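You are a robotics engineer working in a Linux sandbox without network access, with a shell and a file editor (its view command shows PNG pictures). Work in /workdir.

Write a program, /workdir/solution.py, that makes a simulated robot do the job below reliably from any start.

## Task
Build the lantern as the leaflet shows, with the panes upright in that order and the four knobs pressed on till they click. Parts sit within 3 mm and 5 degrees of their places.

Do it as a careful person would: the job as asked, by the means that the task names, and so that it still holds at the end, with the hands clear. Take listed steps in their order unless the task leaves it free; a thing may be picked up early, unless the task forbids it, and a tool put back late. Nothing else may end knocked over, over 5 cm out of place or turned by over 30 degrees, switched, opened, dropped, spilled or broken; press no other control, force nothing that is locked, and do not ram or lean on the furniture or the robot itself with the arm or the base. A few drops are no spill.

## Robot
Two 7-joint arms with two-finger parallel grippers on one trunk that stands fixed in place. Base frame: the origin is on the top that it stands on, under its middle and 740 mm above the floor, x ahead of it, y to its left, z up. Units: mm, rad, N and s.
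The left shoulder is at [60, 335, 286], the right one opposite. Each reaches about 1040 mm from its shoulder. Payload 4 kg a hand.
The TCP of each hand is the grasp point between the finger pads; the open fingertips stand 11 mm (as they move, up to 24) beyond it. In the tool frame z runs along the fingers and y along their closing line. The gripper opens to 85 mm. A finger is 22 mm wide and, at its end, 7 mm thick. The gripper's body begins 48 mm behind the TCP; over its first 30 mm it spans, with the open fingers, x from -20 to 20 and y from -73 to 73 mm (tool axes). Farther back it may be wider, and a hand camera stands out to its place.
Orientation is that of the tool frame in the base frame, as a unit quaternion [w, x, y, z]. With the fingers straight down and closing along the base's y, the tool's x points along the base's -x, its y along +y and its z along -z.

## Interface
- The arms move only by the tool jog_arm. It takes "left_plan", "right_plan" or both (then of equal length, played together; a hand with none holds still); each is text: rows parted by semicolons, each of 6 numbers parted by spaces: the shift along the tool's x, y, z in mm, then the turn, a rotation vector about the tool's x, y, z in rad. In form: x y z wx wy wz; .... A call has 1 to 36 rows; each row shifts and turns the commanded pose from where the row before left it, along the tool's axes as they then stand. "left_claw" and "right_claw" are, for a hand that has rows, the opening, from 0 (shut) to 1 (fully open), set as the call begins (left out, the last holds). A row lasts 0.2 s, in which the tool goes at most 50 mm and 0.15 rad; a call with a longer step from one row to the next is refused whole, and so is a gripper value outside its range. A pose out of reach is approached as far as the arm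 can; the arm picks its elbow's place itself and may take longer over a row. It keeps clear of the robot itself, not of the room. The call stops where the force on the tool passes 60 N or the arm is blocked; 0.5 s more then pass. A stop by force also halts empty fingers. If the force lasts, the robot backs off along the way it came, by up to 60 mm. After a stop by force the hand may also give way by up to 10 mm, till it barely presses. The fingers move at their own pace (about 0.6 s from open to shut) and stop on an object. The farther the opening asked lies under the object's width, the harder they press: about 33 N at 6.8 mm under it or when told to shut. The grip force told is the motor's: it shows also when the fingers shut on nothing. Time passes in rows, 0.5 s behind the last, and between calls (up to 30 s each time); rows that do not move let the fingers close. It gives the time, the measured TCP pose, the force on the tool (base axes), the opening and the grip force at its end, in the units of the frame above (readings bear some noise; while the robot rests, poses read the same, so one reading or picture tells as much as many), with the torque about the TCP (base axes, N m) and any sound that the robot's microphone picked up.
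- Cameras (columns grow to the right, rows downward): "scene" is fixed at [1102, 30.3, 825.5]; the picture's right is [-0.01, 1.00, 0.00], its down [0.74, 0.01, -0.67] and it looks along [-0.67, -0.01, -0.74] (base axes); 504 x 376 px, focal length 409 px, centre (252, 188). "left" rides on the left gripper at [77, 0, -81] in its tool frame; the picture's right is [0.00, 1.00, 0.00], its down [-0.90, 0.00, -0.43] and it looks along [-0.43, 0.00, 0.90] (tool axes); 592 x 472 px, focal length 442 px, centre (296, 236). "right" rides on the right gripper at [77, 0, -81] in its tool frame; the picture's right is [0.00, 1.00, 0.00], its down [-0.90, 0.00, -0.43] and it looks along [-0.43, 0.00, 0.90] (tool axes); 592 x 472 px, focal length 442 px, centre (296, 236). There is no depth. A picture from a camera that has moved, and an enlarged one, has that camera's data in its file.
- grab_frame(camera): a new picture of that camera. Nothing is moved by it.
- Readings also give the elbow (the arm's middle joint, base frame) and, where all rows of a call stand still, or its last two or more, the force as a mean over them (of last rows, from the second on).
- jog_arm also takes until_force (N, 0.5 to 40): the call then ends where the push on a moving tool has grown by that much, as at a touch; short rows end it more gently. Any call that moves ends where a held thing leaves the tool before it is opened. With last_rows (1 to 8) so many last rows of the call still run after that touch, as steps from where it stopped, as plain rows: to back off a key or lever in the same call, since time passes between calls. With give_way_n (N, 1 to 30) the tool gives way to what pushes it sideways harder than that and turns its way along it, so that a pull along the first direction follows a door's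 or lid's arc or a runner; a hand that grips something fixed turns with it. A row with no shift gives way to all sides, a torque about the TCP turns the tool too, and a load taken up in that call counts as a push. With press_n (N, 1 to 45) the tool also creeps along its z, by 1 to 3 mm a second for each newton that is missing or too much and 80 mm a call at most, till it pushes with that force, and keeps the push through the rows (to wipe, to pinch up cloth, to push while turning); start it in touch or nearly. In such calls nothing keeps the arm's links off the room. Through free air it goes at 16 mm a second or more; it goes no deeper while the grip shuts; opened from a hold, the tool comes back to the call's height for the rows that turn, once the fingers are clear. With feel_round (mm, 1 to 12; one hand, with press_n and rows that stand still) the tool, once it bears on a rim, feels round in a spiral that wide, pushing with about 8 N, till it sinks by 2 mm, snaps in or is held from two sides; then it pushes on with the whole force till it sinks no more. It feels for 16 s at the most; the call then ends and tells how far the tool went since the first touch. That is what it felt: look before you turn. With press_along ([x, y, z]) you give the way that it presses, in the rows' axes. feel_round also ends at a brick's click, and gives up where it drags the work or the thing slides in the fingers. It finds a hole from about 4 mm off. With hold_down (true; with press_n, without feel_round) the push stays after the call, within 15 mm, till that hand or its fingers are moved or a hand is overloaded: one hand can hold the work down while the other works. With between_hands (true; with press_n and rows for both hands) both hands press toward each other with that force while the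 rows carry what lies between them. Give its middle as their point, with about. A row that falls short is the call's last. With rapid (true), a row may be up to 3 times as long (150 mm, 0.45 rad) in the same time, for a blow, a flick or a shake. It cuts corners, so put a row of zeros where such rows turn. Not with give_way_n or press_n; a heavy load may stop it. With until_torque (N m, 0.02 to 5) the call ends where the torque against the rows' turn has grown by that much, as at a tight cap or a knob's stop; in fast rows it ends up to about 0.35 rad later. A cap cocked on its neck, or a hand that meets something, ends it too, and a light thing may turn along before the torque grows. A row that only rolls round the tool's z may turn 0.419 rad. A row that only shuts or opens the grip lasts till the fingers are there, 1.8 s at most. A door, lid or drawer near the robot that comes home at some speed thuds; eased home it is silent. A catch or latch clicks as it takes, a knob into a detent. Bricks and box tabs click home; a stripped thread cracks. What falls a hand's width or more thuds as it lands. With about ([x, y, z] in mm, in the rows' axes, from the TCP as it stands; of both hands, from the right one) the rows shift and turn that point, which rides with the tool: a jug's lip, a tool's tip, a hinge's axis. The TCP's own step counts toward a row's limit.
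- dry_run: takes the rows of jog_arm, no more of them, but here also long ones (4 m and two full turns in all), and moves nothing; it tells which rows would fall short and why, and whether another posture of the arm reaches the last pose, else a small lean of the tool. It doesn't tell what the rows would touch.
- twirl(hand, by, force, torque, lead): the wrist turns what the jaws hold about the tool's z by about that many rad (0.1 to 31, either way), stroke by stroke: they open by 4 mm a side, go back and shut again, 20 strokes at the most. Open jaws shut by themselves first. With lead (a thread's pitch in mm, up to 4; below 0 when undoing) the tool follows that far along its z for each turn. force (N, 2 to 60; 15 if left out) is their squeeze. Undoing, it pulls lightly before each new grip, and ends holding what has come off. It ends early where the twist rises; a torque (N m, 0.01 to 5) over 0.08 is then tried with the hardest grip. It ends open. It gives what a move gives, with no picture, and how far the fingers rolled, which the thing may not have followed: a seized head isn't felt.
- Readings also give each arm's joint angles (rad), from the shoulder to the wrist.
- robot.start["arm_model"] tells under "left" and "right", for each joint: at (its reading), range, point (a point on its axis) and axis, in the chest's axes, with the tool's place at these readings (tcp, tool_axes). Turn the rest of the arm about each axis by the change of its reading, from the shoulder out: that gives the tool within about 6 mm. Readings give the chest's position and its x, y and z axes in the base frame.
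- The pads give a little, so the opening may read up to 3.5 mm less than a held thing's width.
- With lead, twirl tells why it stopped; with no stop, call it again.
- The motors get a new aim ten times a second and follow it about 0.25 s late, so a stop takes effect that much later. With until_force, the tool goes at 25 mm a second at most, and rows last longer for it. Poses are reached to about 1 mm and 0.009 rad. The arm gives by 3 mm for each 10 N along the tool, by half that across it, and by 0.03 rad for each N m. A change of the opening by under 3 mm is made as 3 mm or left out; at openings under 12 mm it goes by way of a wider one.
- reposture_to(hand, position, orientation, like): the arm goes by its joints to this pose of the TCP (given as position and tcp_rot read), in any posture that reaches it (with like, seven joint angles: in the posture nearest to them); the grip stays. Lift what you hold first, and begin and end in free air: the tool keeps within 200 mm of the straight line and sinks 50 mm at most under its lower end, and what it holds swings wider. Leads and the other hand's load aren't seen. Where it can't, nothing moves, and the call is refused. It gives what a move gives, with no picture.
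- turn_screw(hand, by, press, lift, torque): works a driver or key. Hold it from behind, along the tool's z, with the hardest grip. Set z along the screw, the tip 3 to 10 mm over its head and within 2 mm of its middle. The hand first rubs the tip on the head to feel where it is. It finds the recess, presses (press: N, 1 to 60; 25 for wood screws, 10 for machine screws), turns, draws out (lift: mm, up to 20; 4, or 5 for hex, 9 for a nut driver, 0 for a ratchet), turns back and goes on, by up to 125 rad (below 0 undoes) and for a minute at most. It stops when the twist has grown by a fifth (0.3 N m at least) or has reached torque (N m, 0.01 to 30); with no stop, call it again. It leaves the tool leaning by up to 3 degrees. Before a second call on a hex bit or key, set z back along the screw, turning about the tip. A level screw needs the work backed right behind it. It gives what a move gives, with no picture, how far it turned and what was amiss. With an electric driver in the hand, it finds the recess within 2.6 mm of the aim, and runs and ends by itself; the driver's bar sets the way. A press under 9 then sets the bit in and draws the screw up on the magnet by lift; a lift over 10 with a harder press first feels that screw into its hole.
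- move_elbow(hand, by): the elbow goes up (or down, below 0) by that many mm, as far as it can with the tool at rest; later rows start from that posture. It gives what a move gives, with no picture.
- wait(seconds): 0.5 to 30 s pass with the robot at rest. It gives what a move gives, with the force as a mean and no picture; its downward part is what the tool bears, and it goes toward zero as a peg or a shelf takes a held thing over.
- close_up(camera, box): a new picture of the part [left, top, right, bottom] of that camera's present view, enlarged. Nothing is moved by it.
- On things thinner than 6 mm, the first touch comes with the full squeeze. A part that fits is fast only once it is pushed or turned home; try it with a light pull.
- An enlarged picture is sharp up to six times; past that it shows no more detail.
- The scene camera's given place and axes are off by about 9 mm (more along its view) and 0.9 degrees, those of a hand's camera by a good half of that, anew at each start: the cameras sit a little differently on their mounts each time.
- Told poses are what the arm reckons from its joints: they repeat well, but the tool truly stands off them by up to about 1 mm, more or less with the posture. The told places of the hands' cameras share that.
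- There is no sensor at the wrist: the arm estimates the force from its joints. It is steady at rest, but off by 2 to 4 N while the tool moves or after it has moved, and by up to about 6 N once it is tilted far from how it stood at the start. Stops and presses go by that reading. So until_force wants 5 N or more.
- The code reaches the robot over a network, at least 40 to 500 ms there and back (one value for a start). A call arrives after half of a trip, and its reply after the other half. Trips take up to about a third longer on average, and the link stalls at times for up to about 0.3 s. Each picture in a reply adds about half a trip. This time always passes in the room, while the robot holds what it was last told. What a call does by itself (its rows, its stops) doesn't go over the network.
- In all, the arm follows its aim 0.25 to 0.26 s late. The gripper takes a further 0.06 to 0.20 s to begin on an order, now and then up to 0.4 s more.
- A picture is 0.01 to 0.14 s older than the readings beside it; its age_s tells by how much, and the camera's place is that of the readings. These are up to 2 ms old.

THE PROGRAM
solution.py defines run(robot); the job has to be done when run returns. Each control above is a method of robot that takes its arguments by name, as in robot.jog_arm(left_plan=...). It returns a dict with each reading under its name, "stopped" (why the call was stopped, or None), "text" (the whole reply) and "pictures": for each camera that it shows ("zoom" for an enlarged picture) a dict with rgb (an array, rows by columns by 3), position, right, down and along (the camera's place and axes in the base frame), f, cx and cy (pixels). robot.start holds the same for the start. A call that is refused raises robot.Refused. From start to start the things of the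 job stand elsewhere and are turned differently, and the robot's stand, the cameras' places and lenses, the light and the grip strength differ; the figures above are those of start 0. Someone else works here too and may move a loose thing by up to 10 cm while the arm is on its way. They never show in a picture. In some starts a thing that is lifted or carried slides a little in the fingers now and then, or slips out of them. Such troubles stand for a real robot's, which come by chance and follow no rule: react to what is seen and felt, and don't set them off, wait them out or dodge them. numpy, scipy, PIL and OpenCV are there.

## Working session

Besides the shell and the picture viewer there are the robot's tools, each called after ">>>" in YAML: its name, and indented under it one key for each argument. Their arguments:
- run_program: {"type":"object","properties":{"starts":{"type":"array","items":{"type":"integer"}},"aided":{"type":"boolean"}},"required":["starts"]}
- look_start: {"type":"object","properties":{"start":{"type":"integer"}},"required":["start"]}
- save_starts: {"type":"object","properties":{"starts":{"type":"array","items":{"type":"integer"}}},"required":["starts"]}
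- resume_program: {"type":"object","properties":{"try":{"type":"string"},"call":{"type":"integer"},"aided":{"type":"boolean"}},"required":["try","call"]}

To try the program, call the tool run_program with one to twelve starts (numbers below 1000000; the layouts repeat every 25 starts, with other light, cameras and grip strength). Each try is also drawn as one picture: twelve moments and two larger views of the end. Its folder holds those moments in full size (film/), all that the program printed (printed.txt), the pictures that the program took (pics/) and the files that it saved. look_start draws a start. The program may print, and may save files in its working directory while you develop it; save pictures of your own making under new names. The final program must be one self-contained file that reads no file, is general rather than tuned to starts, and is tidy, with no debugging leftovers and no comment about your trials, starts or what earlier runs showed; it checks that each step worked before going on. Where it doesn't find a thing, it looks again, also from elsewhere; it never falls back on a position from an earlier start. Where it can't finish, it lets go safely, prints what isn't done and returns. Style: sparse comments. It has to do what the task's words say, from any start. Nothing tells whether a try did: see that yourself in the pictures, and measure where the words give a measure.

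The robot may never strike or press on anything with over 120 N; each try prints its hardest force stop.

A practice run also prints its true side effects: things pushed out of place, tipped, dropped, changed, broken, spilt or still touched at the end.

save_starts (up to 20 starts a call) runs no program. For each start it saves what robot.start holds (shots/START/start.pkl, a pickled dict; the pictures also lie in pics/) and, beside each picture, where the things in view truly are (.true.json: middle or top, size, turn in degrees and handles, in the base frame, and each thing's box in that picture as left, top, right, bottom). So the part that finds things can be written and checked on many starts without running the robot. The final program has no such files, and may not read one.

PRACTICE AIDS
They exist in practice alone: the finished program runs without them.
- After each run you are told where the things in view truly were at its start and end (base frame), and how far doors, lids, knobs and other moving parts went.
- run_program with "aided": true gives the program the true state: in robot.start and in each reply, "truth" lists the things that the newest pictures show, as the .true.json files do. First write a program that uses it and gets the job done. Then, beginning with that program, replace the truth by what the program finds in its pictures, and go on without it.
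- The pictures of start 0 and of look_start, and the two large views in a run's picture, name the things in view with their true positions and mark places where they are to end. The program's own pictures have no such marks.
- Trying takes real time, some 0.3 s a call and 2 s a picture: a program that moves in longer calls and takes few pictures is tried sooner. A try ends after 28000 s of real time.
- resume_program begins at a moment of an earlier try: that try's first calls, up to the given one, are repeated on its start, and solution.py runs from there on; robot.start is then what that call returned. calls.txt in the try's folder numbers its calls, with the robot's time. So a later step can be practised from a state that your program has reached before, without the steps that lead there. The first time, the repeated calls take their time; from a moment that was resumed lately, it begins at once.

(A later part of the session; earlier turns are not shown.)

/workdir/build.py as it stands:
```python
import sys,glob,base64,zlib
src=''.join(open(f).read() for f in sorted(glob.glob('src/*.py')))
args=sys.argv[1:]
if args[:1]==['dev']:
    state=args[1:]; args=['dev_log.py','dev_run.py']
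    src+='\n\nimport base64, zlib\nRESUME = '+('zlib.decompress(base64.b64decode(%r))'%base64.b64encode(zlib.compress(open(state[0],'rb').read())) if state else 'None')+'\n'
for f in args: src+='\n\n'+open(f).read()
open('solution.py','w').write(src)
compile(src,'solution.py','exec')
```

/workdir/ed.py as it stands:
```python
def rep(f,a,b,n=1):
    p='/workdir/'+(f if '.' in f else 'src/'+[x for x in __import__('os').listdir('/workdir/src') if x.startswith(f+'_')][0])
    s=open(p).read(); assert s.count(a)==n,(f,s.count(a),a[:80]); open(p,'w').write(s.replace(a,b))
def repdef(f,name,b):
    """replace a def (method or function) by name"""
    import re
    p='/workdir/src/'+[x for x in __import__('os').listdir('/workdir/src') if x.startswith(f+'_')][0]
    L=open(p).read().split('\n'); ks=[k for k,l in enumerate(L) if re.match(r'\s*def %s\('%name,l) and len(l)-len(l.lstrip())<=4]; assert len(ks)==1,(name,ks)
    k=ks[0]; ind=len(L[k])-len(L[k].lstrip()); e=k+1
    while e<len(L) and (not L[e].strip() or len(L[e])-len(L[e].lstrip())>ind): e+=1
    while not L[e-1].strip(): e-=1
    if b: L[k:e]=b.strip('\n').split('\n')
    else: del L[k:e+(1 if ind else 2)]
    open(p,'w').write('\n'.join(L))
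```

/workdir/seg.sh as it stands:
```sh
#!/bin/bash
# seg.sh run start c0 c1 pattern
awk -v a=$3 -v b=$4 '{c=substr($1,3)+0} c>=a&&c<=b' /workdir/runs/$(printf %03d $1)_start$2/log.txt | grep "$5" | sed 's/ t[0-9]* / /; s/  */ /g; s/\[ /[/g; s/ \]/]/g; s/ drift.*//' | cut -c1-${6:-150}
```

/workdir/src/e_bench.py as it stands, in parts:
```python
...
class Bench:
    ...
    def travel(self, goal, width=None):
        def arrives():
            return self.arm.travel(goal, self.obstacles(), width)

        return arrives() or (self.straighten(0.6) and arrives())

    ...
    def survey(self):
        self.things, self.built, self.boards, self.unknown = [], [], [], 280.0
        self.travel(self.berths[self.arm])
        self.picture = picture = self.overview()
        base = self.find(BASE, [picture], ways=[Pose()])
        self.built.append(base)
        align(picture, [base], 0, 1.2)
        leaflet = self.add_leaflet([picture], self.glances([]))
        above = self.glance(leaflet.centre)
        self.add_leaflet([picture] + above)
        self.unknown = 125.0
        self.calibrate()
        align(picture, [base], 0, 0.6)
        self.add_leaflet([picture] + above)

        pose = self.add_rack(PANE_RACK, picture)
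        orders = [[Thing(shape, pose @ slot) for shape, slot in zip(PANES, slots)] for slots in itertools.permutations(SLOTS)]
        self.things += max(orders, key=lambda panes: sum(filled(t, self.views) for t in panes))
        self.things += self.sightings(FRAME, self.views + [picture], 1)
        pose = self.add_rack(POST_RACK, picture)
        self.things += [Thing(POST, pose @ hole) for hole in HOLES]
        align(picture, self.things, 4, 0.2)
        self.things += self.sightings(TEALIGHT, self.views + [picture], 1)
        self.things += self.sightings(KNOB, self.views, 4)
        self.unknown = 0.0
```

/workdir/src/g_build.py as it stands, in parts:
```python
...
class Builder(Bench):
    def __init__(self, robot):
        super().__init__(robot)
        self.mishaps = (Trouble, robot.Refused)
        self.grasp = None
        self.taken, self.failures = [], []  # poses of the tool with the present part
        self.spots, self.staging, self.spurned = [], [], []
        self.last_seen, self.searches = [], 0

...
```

```bash
cd /workdir; ./seg.sh 25 159 30 125 'tealight\|TROUBLE\|jog' 200 | head -50; cat src/f_plan.py
```

```text
[c45 v12] sightings ['tealight c[437.4 -265. 23.6] yaw63.0 lean45.0/-27']
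[c54 v15] likeliest 2 tealight c[440.5 -264.9 24.3] yaw71.8 lean43.5/-8 0.5 0.92
[c54 v15] likeliest 4 tealight c[430.8 -263.4 14.] yaw71.8 lean136.5/171 0.61 0.9
[c54 v15] likeliest 4 tealight c[430.8 -263.4 14.] yaw71.8 lean136.5/171 0.61 0.9
[c54 v15] inspect True tealight c[430.8 -263.4 14.] yaw71.8 lean136.5/171
[c54 v15] plan tealight right tilt 135 True [-10.87 0. 0.13] 51 [364.49 0.11 32.34 0.08 -0.04 -0.17] cost 22 [] cpu 31
[c66 v16] took tealight c[431.2 -263.7 44.9] yaw0.8 lean136.5/171 width 36.4 5.1
[c74 v17] PUT False tealight c[480. -320. 15.] yaw-0.6 lean135.1/180 [-11.91 138.99 9.76] [0.76 135.1 -0.01]
[c74 v17] TROUBLE the tealight does not sit in its place
[c83 v20] likeliest 2 tealight c[479. -320.7 14.9] yaw-104.3 lean133.6/-176 0.63 0.95
[c83 v20] likeliest 4 tealight c[478.5 -320.7 14.2] yaw-106.1 lean135.4/-179 0.62 0.94
[c83 v20] inspect True tealight c[478.5 -320.7 14.2] yaw-106.1 lean135.4/-179
[c83 v20] plan tealight right tilt 90 True [-18.38 0. 4.] 51 [260.71 -0.57 33.64 0.83 -0.33 0.78] cost 19 [] cpu 34
[c93 v21] took tealight c[478.6 -319.7 45.1] yaw35.4 lean135.7/-179 width 36.7 1.8
[c101 v22] PUT False tealight c[480.1 -320.2 23.6] yaw150.3 lean44.8/150 [-81.42 119.71 -3.07] [-0.03 44.84 0.11]
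[c101 v22] TROUBLE the tealight does not sit in its place
[c110 v25] likeliest 3 tealight c[485.5 -325.3 15.3] yaw102.4 lean0.8/-152 0.65 0.87
[c110 v25] likeliest 4 tealight c[485.5 -325.3 15.3] yaw102.4 lean0.8/-152 0.65 0.87
[c110 v25] inspect True tealight c[485.5 -325.3 15.3] yaw102.4 lean0.0/-152
[c110 v25] plan tealight right tilt 0 True [-0. 0. 29.38] 51 [425.4 0.01 29.58 0. 0. 0.73] cost 1 [] cpu 38
[c120 v26] took tealight c[485.7 -325.4 45.9] yaw-137.5 lean0.4/145 width 36.4 3.2


# ---------------------------------------------------------------- planning a grasp

Grasp = namedtuple('Grasp', 'hand width exact')  # hand: the tool in the part's frame
Choice = namedtuple('Choice', 'cost pose opening')
Plan = namedtuple('Plan', 'cost arm grasp pose opening')


def symmetries(shape):
    return spins({TEALIGHT: 36, KNOB: 36, POST: 1, FRAME: 4}.get(shape, 2))


def pinches(sites, width, depths, most_tilt, exact=True, asides=(0, -2.5, 2.5, -5, 5, -7, 7)):
    """Ways to close along the y of each (cost, site), with the fingertips so deep beyond it: costs and a batch of grasps."""
    tips = [(0.5 * rank + 0.12 * abs(aside), Pose((aside, 0, depth - fingertip(width))))
            for rank, depth in enumerate(depths) for aside in asides]
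    turns = [tilted(180 + tilt) for tilt in np.arange(-most_tilt, most_tilt + 1, 7.5)]
    costs, hands = priced([(cost + more, site @ tilt @ tip) for cost, site in sites for tilt in turns for more, tip in tips])
    return costs, Grasp(hands, width, exact)


def by_edges(grasp):
    return grasp.width > 60


def priced(options):
    return np.array([cost for cost, _ in options], float), stack([pose for _, pose in options])


@lru_cache
def grasps(shape):
    if shape is TEALIGHT:
        return [pinches([(0, Pose(Z * 11))], 37, (8, 5), 180)]
    if shape is KNOB:
        return [pinches([(0, Pose(Z * 13))], 19.4, (9, 6, 4), 180), pinches([(8, Pose(Z * 11))], 23, (7, 4), 60, False)]
    if shape is POST:
        sites = [(cost, Pose(Z * height) @ q) for cost, height in ((0, 84), (0.3, 60), (2, 35), (3, 12)) for q in QUARTERS]
        return [pinches(sites, 16, (18, 10, 6, 3.5), 150)]
    if shape is FRAME:
        return [pinches([(0, Pose((0, 44, 5)) @ half) for half in spins(2)], 24, (3.3, 1.8, 0.2, -1.3), 45)]
    faces = [(0, Pose(Z * 88)), (3, Pose((27, 0, 88))), (3, Pose((-27, 0, 88)))]
    edges = [(cost, Pose(Z * height) @ QUARTERS[1]) for cost, height in ((6, 89), (5, 50), (7, 70), (7, 30), (8, 12))]
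    return [pinches(faces, 3, (20, 14, 8), 90), pinches(edges, 75, (-1.5,), 150, asides=(-11, 11))]


def room(tool, openings, solids):
    """The least gap round the fingers as they come to the pose, or 0 where the hand can't go."""
    poses = stack([tool, tool.shifted(-20 * tool.z), tool.shifted(-STANDOFF * tool.z), tool.shifted(30 * Z)])
    gap = clearance(dots(np.vstack([finger_points(width) for width in openings])), poses, solids).min()
    return gap if gap > 1.2 and clearance(np.vstack([hand_balls(width) for width in openings]), poses, solids).min() > 3 else 0


class Planner:
    """Chooses the arm, the grasp and the place for one part."""

    def __init__(self, part, solids, failures):
        self.part, self.failures = part, failures
        self.solids = solids  # for each arm, what it has to keep clear of

    def screen(self, arm, tools, width, bound=np.inf):
        """A lower limit to the cost of each pose of the tool; infinite where it is over the bound or plainly blocked."""
        failed = sum(np.maximum(1 - apart(tools, pose) / 80, 0) for pose in self.failures)
        costs = arm.chain.effort(tools) + 3 * failed * (failed + 1)
        costs[costs >= bound] = np.inf
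        tips = dots([(11 * x, (width / 2 + y) * side, fingertip(width + 7)) for x, side in CORNERS for y in (3.5, 10.5)])
        for balls in (tips, hand_balls(width + 7)[::-3]):
            left = np.isfinite(costs)
            costs[left] += np.where(clearance(balls, tools[left], self.solids[arm]) > 1.2, 0, np.inf)
        return costs

    def reaches(self, arm, tool):
        return all(arm.chain.reaches(tool.shifted(by), self.solids[arm]) for by in (0, -STANDOFF * tool.z, STANDOFF * Z))

    def cheapest(self, arm, grasp, costs, poses, bound=np.inf):
        """The cheapest of the part's poses in which the arm can hold it so, with room to open the fingers."""
        tools = poses @ grasp.hand
        costs = costs + self.screen(arm, tools, grasp.width, bound - costs)
        best = Choice(bound, None, None)
        for k, (extra, spare) in itertools.product(np.argsort(costs)[:40], ((0, 14), (1.5, 7))):
            opening = min(grasp.width + spare, FULL_OPEN)
            gap = costs[k] + extra < best.cost and room(tools[k], (grasp.width, opening), self.solids[arm])
            cost = costs[k] + extra + 0.3 * max(0, 3 - gap)
            if gap and cost < best.cost and self.reaches(arm, tools[k]):
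                best = Choice(cost, poses[k], opening)
        return best

    def options(self, arms, places_for, poses):
        """Each arm and grasp that may do, with a lower limit to what taking and placing the part costs."""
        shape = self.part.shape
        alike = symmetries(shape) + [UPENDED @ same for same in symmetries(shape) if shape in PANES and shape not in MARKS]
        for own, kind in grasps(shape):
            hands, width, exact = kind
            if poses and not exact:
                continue
            picks = poses or (self.part.pose if exact else Pose(self.part.centre - shape.centre)) @ stack(alike)
            costs, places = places_for(kind)
            placing = (costs + lean_cost(hands.z @ places.R[:, 2].T)).min(1)
            unhindered = clearance(hand_balls(width)[::-2], Pose(Z * 999) @ hands, solids_of([Thing(shape, Pose(Z * 999))])) > 2
            left = np.flatnonzero(np.isfinite(placing) & unhindered)
            for extra, arm in arms:
                taking = self.screen(arm, picks[None] @ hands[left, None], width).min(1)
                for k, cost in zip(left, taking):
                    if cost < np.inf:
                        yield extra + own[k], cost, placing[k], arm, Grasp(hands[k], width, exact), picks, (costs, places)

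    def plan(self, arms, places_for, poses=None):
        """Over the (cost, arm) choices, the best way to take the part where it lies (or in one of the poses), or None."""
        best, bound = None, np.inf
        for own, taking, placing, arm, grasp, picks, places in sorted(self.options(arms, places_for, poses), key=lambda o: sum(o[:3])):
            if own + taking + placing >= bound:
                break
            place = self.cheapest(arm, grasp, *places, bound - own - taking)
            pick = place.pose and self.cheapest(arm, grasp, 0, picks, bound - own - place.cost)
            if pick and pick.pose:
                best = Plan(own + pick.cost + place.cost, arm, grasp, pick.pose, pick.opening)
                bound = best.cost - (1.5 if poses else 0.2)
        return best

    def drags(self, arms, on_table):
        """Each arm, pose of its shut fingers on the part and shift that would draw it into the open; the best first."""
        def openness(way):
            spaces = np.array([np.min([s.distance(body + way * k / 4) for s in walls], axis=0) for k in range(5)])
            return np.minimum(spaces[-1], 30).mean() if spaces.min() > min(spaces[0].min() - 1, 2) and on_table(body + way) else -np.inf

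        part, touch = self.part, Grasp(Pose(Z * fingertip(0), HAND_DOWN), 0, True)
        floor = (part.pose @ part.shape.hull)[:, 2].min() + 4
        walls = [s for s in self.solids[arms[0]] if s.pose.p[2] + abs(s.pose.R[2]) @ s.half > floor]
        inside = part.pose @ part.shape.inside
        body = flat(inside) + Z * floor
        columns = np.vstack([part.centre, 0.3 * part.centre + 0.7 * inside[:8]])[:, None] + np.outer(np.arange(0, 30, 0.5), Z)
        tops = [column[np.argmax(gaps(column, part.solids) > 2)] for column in columns]
        turns = [a @ tilted(lean) @ b for lean in (0, 20, 40) for a in spins(12) for b in QUARTERS]
        costs, poses = priced([(norm(top - part.centre) / 6, Pose(top) @ attitude) for top in tops for attitude in turns])
        ways = sorted((40 * heading(k * np.pi / 12) for k in range(24)), key=openness, reverse=True)
        for way, arm in itertools.product([way for way in ways if openness(way) > -np.inf], arms):
            free = self.screen(arm, poses.shifted(way) @ touch.hand, 0) < np.inf
            pose = self.cheapest(arm, touch, costs[free], poses[free]).pose
            if pose:
                yield arm, pose @ touch.hand, way
```

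```bash
cd /workdir && python3 - <<'E'
from ed import *
rep('e','''        self.things, self.built, self.boards, self.unknown = [], [], [], 280.0
        self.travel(self.berths[self.arm])
''','''        self.travel(self.berths[self.arm])
        self.things, self.built, self.boards, self.unknown = [], [], [], 280.0
''')
rep('g','self.mishaps = (Trouble, robot.Refused)','self.mishaps = (Trouble, robot.Refused, ValueError)  # the last from a fit with too little to go on')
E
cat src/a_geom.py; sed -n 1,104p src/b_shapes.py
```

```text
"""Builds the lantern kit: tealight, posts, panes, frame and knobs. Units: mm, rad, N."""
import copy
import itertools
from collections import namedtuple
from functools import lru_cache

import cv2
import numpy as np
from scipy import ndimage
from scipy.optimize import least_squares
from scipy.spatial import ConvexHull
from scipy.spatial.transform import Rotation

X, Y, Z = np.eye(3)
DEG = np.pi / 180
CORNERS = np.array([(-1, -1), (1, -1), (1, 1), (-1, 1)], float)
norm = np.linalg.norm
rng = np.random.default_rng(0)


class Trouble(Exception):
    """A step did not work; it may be tried again."""


# ---------------------------------------------------------------- geometry

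def unit(v):
    return v / np.maximum(norm(v, axis=-1, keepdims=True), 1e-9)


def turn(vector):
    return cv2.Rodrigues(np.array(vector, float))[0]


def rotvec(R):
    return cv2.Rodrigues(np.ascontiguousarray(R))[0].ravel()


def heading(angle):
    return np.array([np.cos(angle), np.sin(angle), 0.0])


def bearing(v):
    return np.arctan2(v[..., 1], v[..., 0])


def between(a, b):
    return np.arccos(np.clip(unit(a) @ unit(b), -1, 1))


def wrap(angle):
    return (angle + np.pi) % (2 * np.pi) - np.pi


def swing(a, b):
    """The shortest rotation that takes direction a to direction b."""
    axis = np.cross(a, b)
    return turn((unit(axis) if norm(axis) > 1e-9 else X) * between(a, b))


def flat(v):
    return np.asarray(v, float) * (1, 1, 0)


class Pose:
    """A place and a turn, or a batch of them."""

    def __init__(self, p=(0, 0, 0), R=None):
        self.p = np.array(p, float)
        self.R = np.eye(3) if R is None else R

    x = property(lambda self: self.R[..., 0])
    y = property(lambda self: self.R[..., 1])
    z = property(lambda self: self.R[..., 2])

    def __getitem__(self, which):
        return Pose(self.p[which], self.R[which])

    def __matmul__(self, other):
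        if isinstance(other, Pose):
            return Pose((self.R @ other.p[..., None])[..., 0] + self.p, self.R @ other.R)
        points = np.asarray(other, float)
        return points @ self.R.swapaxes(-1, -2) + (self.p if points.ndim == 1 else self.p[..., None, :])

    def inv(self):
        return Pose(-self.p @ self.R, self.R.T)

    def local(self, points):
        return (points - self.p) @ self.R

    def shifted(self, by):
        return Pose(self.p + by, self.R)

    def twisted(self, twist):
        return Pose(self.p + twist[:3], turn(twist[3:]) @ self.R)

    def toward(self, other, share):
        return self.twisted(share * np.r_[other.p - self.p, rotvec(other.R @ self.R.T)])


def stack(poses):
    return Pose([pose.p for pose in poses], np.array([pose.R for pose in poses]))


def twist_between(a, b):
    return 2 * np.arcsin(np.minimum(norm(a.R - b.R, axis=(-2, -1)) / 8 ** 0.5, 1))


def apart(a, b):
    return norm(a.p - b.p, axis=-1) + 100 * twist_between(a, b)


def standing(p, yaw=0.0):
    return Pose(p, turn(Z * yaw))


def spins(count):
    return [standing((0, 0, 0), 2 * np.pi * k / count) for k in range(count)]


def tilted(degrees):
    return Pose(R=turn(Y * degrees * DEG))


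def freedom(shifts=(), turns=()):
    """The twists that a fit may use, each as long as the doubt about it."""
    return np.array([np.r_[s, 0, 0, 0] for s in shifts] + [np.r_[0, 0, 0, t] for t in turns], float)


class Solid:
    """A box, a rod along z or a ball, given by its half sizes."""

    def __init__(self, kind, pose, half):
        self.kind = kind
        self.pose = pose if isinstance(pose, Pose) else Pose(pose)
        self.half = np.array(half, float)

    def at(self, pose):
        return Solid(self.kind, pose @ self.pose, self.half)

    def grown(self, by):
        return Solid(self.kind, self.pose, self.half + by)

    def distance(self, points):
        q = self.pose.local(points)
        if self.kind == 'ball':
            return norm(q, axis=1) - self.half[0]
        if self.kind == 'rod':
            d = np.c_[norm(q[:, :2], axis=1), abs(q[:, 2])] - self.half[1:]
        else:
            d = abs(q) - self.half
        return norm(np.maximum(d, 0), axis=1) + np.minimum(d.max(1), 0)

    def hides(self, points, eye):
        half = self.half - 0.08
        q = self.pose.local(points)
        d = self.pose.local(eye) - q + 1e-7
        a, b = (-half - q) / d, (half - q) / d
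        enter, leave = np.minimum(a, b).max(1), np.maximum(a, b).min(1)
        if self.kind != 'box':
            k = 3 if self.kind == 'ball' else 2
            q, d = q[:, :k], d[:, :k]
            dd, qd = (d * d).sum(1), (q * d).sum(1)
            root = np.sqrt(np.maximum(qd ** 2 - dd * ((q * q).sum(1) - half[0] ** 2), 0))
            enter, leave = np.maximum(enter, (-qd - root) / dd), np.minimum(leave, (root - qd) / dd)
        return np.maximum(enter, 0) < np.minimum(leave, 1)


def box(low, high):
    low, high = np.array(low, float), np.array(high, float)
    return Solid('box', (low + high) / 2, abs(high - low) / 2)


def rod(radius, low, high, x=0.0, y=0.0):
    return Solid('rod', (x, y, (low + high) / 2), (radius, radius, (high - low) / 2))


def ball(radius, centre):
    return Solid('ball', centre, (radius,) * 3)


def hidden(points, eye, solids):
    out = np.zeros(len(points), bool)
    rays = unit(points - eye)
    for solid in solids:
        away = solid.pose.p - eye
        near = ~out & (away @ away - (rays @ away) ** 2 < solid.half @ solid.half)
        if near.any():
            out[near] = solid.hides(points[near], eye)
    return out


# Edges are rows of a point and the edge's direction there.
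def line(a, b, step):
    a, b = np.array(a, float), np.array(b, float)
    n = max(2, int(norm(b - a) / step))
    return np.c_[a + np.outer((np.arange(n) + 1) / (n + 1), b - a), np.tile(unit(b - a), (n, 1))]


def loop(corners, z, step):
    return np.vstack([line((*a, z), (*b, z), step) for a, b in zip(corners, np.roll(corners, -1, 0))])


def square(half, z, step, centre=(0, 0)):
    return loop(CORNERS * half + centre, z, step)


def ring(radius, z, centre=(0, 0)):
    angles = np.linspace(0, 2 * np.pi, int(16 + 2.5 * radius), endpoint=False)
    c, s = np.cos(angles), np.sin(angles)
    return np.c_[centre[0] + radius * c, centre[1] + radius * s, z + 0 * c, -s, c, 0 * c]


def moved(edges, pose):
    return np.c_[pose @ edges[:, :3], edges[:, 3:] @ pose.R.T]


def contour(profile, eye):
    """The outline that a body of revolution, given as (radius, height) pairs, shows to eye."""
    profile = np.array(profile, float)
    normals = unit(np.diff(profile, axis=0)[:, ::-1] * (1, -1))
    out = [np.zeros((0, 6))]
    for k, ((r, z), (r2, z2), (nr, nz)) in enumerate(zip(profile, profile[1:], normals)):
        cos = (r - nz * (eye[2] - z) / max(nr, 1e-6)) / max(norm(eye[:2]), 1e-6)
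        if abs(cos) < 1:
            for side in (-1, 1):
                way = heading(bearing(eye) + side * np.arccos(cos))
                out.append(line(way * r + Z * z, way * r2 + Z * z2, 1.5))
        if k and normals[k - 1, 1] < nz:
            rim = ring(r, z)
            sight = np.c_[rim[:, :2] @ eye[:2] / r - r, eye[2] - rim[:, 2]]
            out.append(rim[(sight @ normals[k - 1]) * (sight @ normals[k]) < 0])
    return np.vstack(out)


# ---------------------------------------------------------------- the kit

class Shape:
    """What a thing is made of: solids, sharp edges, turned surfaces, and points that have or lack its colour."""

    def __init__(self, name, colour, solids, edges, lathes=(), halo=(7, 7, 7), cues=None):
        self.name, self.colour, self.solids, self.lathes = name, colour, solids, lathes
        self.edges = np.vstack(edges)
        self.hull = np.vstack([self.edges] + [ring(r, z)[::3] for profile in lathes for r, z in profile])[:, :3]
        cube = np.array(list(itertools.product((-1, 1), repeat=3)))
        self.corners = np.vstack([s.pose @ (cube * s.half) for s in solids])
        low, high = self.corners.min(0), self.corners.max(0)
        self.centre, self.radius = (low + high) / 2, norm(high - low) / 2
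        if cues is None:
            cloud = rng.uniform(low - halo, high + halo, (20000, 3))
            gap = np.min([s.distance(cloud) for s in solids], axis=0) / max(halo)
            cues = {(colour, 1): cloud[gap < 0][:150], (colour, -1): cloud[(gap > 0.5) & (gap < 1)][:150]}
        self.cues, self.inside = cues, cues[colour, 1]

    def outline(self, eye):
        return np.vstack([self.edges] + [contour(profile, eye) for profile in self.lathes])


class Thing:
    def __init__(self, shape, pose):
        self.shape, self.pose = shape, pose

    centre = property(lambda self: self.pose @ self.shape.centre)
    corners = property(lambda self: self.pose @ self.shape.corners)
    solids = property(lambda self: [s.at(self.pose) for s in self.shape.solids])
    lean = property(lambda self: between(self.pose.z, Z))


def solids_of(things):
    return [s for thing in things for s in thing.solids]


def copies(things, change=Pose()):
    return [Thing(t.shape, change @ t.pose) for t in things]


def displace(things, change):
    for thing in things:
        thing.pose = change @ thing.pose


def assembly(name, colour, things):
    keys = sorted({key for t in things for key in t.shape.cues})
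    cues = {key: rng.permutation(np.vstack([t.pose @ t.shape.cues[key] for t in things if key in t.shape.cues]))
            for key in keys}
    edges = [moved(t.shape.edges[::4 if k else 1], t.pose) for k, t in enumerate(things)]
    return Shape(name, colour, solids_of(things), edges, cues=cues)


def pane(name, colour):
    rim = CORNERS * (37.5, 1.5)
    return Shape(name, colour, [box((-37.5, -1.5, 0), (37.5, 1.5, 99))],
                 [loop(rim, z, 4) for z in (0, 99)] + [line((*c, 0), (*c, 99), 4) for c in rim]
                 + [line((x, -1.2, z), (x, 1.2, z), 0.4) for x in (-37.5, 37.5) for z in (0, 99)], halo=(12, 0, 12))


PITCH, DECK, TENON, BODY, PIN, FRAME_THICK, RECESS = 42.0, 20.0, 12.0, 100.0, 118.0, 10.0, 4.0
QUARTERS = spins(4)

BASE = Shape('base', 'brown', [box((-56, -56, 0), (56, 56, DECK - 0.6))],
             [square(55.7, DECK, 6), square(56, 0, 12), ring(19.4, DECK - 0.5)]
             + [square(5.4, DECK - 0.6, 1.5, c * PITCH) for c in CORNERS], halo=(14, 14, 0))

SECTION = np.array([(-8, -8), (8, -8), (8, -2.15), (4, -2.15), (4, 2.15), (8, 2.15), (8, 8),
                    (2.15, 8), (2.15, 4), (-2.15, 4), (-2.15, 8), (-8, 8)]).clip(-7.92, 7.92)
POST = Shape('post', 'tan',
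             [box((-7.92, -7.92, 0), (x, y, BODY)) for x, y in ((7.92, -2.15), (4, 4), (-2.15, 7.92))]
             + [box((2.15, 2.15, 0), (7.92, 7.92, BODY)), box((-5, -5, -TENON), (5, 5, 0)), rod(3.5, BODY, PIN - 1.2)],
             [loop(SECTION, 0, 1.5), loop(SECTION, BODY, 1), square(5, -TENON, 1), ring(2.3, PIN)]
             + [line((*c, 0), (*c, BODY), 5) for c in SECTION if abs(c).max() > 7],
             [[(3.5, BODY), (3.5, PIN - 1.2), (2.3, PIN)]])

FRAME = Shape('frame', 'brown',
              [box((-56, 32, 0), (56, 56, FRAME_THICK)).at(quarter) for quarter in QUARTERS],
              [square(half, z, step) for half in (56, 32) for z, step in ((0, 8), (FRAME_THICK, 4))]
              + [ring(4.1, FRAME_THICK, c * PITCH) for c in CORNERS], halo=(12, 12, 0))

TEALIGHT = Shape('tealight', 'white', [rod(18.3, 0.2, 15.8), rod(3, 16, 30)], [ring(18.3, 0.2), ring(18.3, 15.8)],
                 [[(18.5, 0), (18.5, 16)], [(1.8, 17), (4.4, 22), (3.2, 29), (0.1, 35)]])

KNOB_HEIGHT = 22.0
KNOB = Shape('knob', 'gold', [rod(8.2, 0, 8.9), rod(9.2, 11.3, 15), rod(7.7, 10, 18.9), rod(4, 18, 21.4)],
             [ring(8.25, 0.1), ring(4.6, 0), ring(8.2, 9.1)],
             [[(8.5, 0.5), (8.5, 8.7)], [(7.9, 9.4), (9.2, 11.3), (9.7, 14.1), (7.9, 18.9), (4.1, 21.5), (0.1, 22)]], halo=(5, 5, 5))

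# In the leaflet's order, anticlockwise from above.
PANES = [pane('blossom pane', 'pink'), pane('sun pane', 'yellow'), pane('leaf pane', 'green'), pane('snowflake pane', 'blue')]

# Spots (x, z) of a motif that are white, while those half a turn round are coloured. The other motifs have no top.
MARKS = {PANES[0]: [(0, 70), (0, 73), (22, 55), (14, 32)], PANES[2]: [(2, 75), (2, 79), (2, 82), (15, 69)]}
UPENDED = Pose(2 * PANES[0].centre) @ tilted(180)

HOLES = [Pose((x, 75, 16)) for x in (-78, -26, 26, 78)]
POST_BOARD = Shape('post board', 'board', [box((-110, -120, 0), (110, 120, 16))],
                   [loop(CORNERS * (110, 120), z, 5) for z in (0, 16)] + [moved(square(5.5, 0, 1.5), hole) for hole in HOLES],
                   halo=(20, 20, 0))
POST_RACK = assembly('post rack', 'tan', [Thing(POST_BOARD, Pose())] + [Thing(POST, hole) for hole in HOLES])
```

```bash
cd /workdir && cat sims.sh && timeout 550 ./sims.sh "153 1003" "56 1013"
```

```text
#!/bin/bash
# sims.sh "starts A" "starts B" options
export OMP_NUM_THREADS=1 OPENBLAS_NUM_THREADS=1; cd /workdir
(timeout 570 python3 sim.py $1 ${@:3} > /tmp/s1 2>&1 &  timeout 570 python3 sim.py $2 ${@:3} > /tmp/s2 2>&1; wait); cat /tmp/s1 /tmp/s2 | sed "s/'//g; s/ lies where no hand can take it/ NOHAND/g; s/ cpu.*takes//" | cut -c1-260
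153 ok t728 14 {noway: 2, str0.6: 2}
1003 ok t788 15 {noway: 2, str0.6: 2, knob stop: 1}
56 ok t714 14 {noway: 1, str0.6: 1}
1013 ok t729 14 {noway: 1, str0.6: 1}
```

```bash
cd /workdir && python3 build.py dev && rm -rf src_bak9 && cp -r src src_bak9
```

```text
(no output)
```

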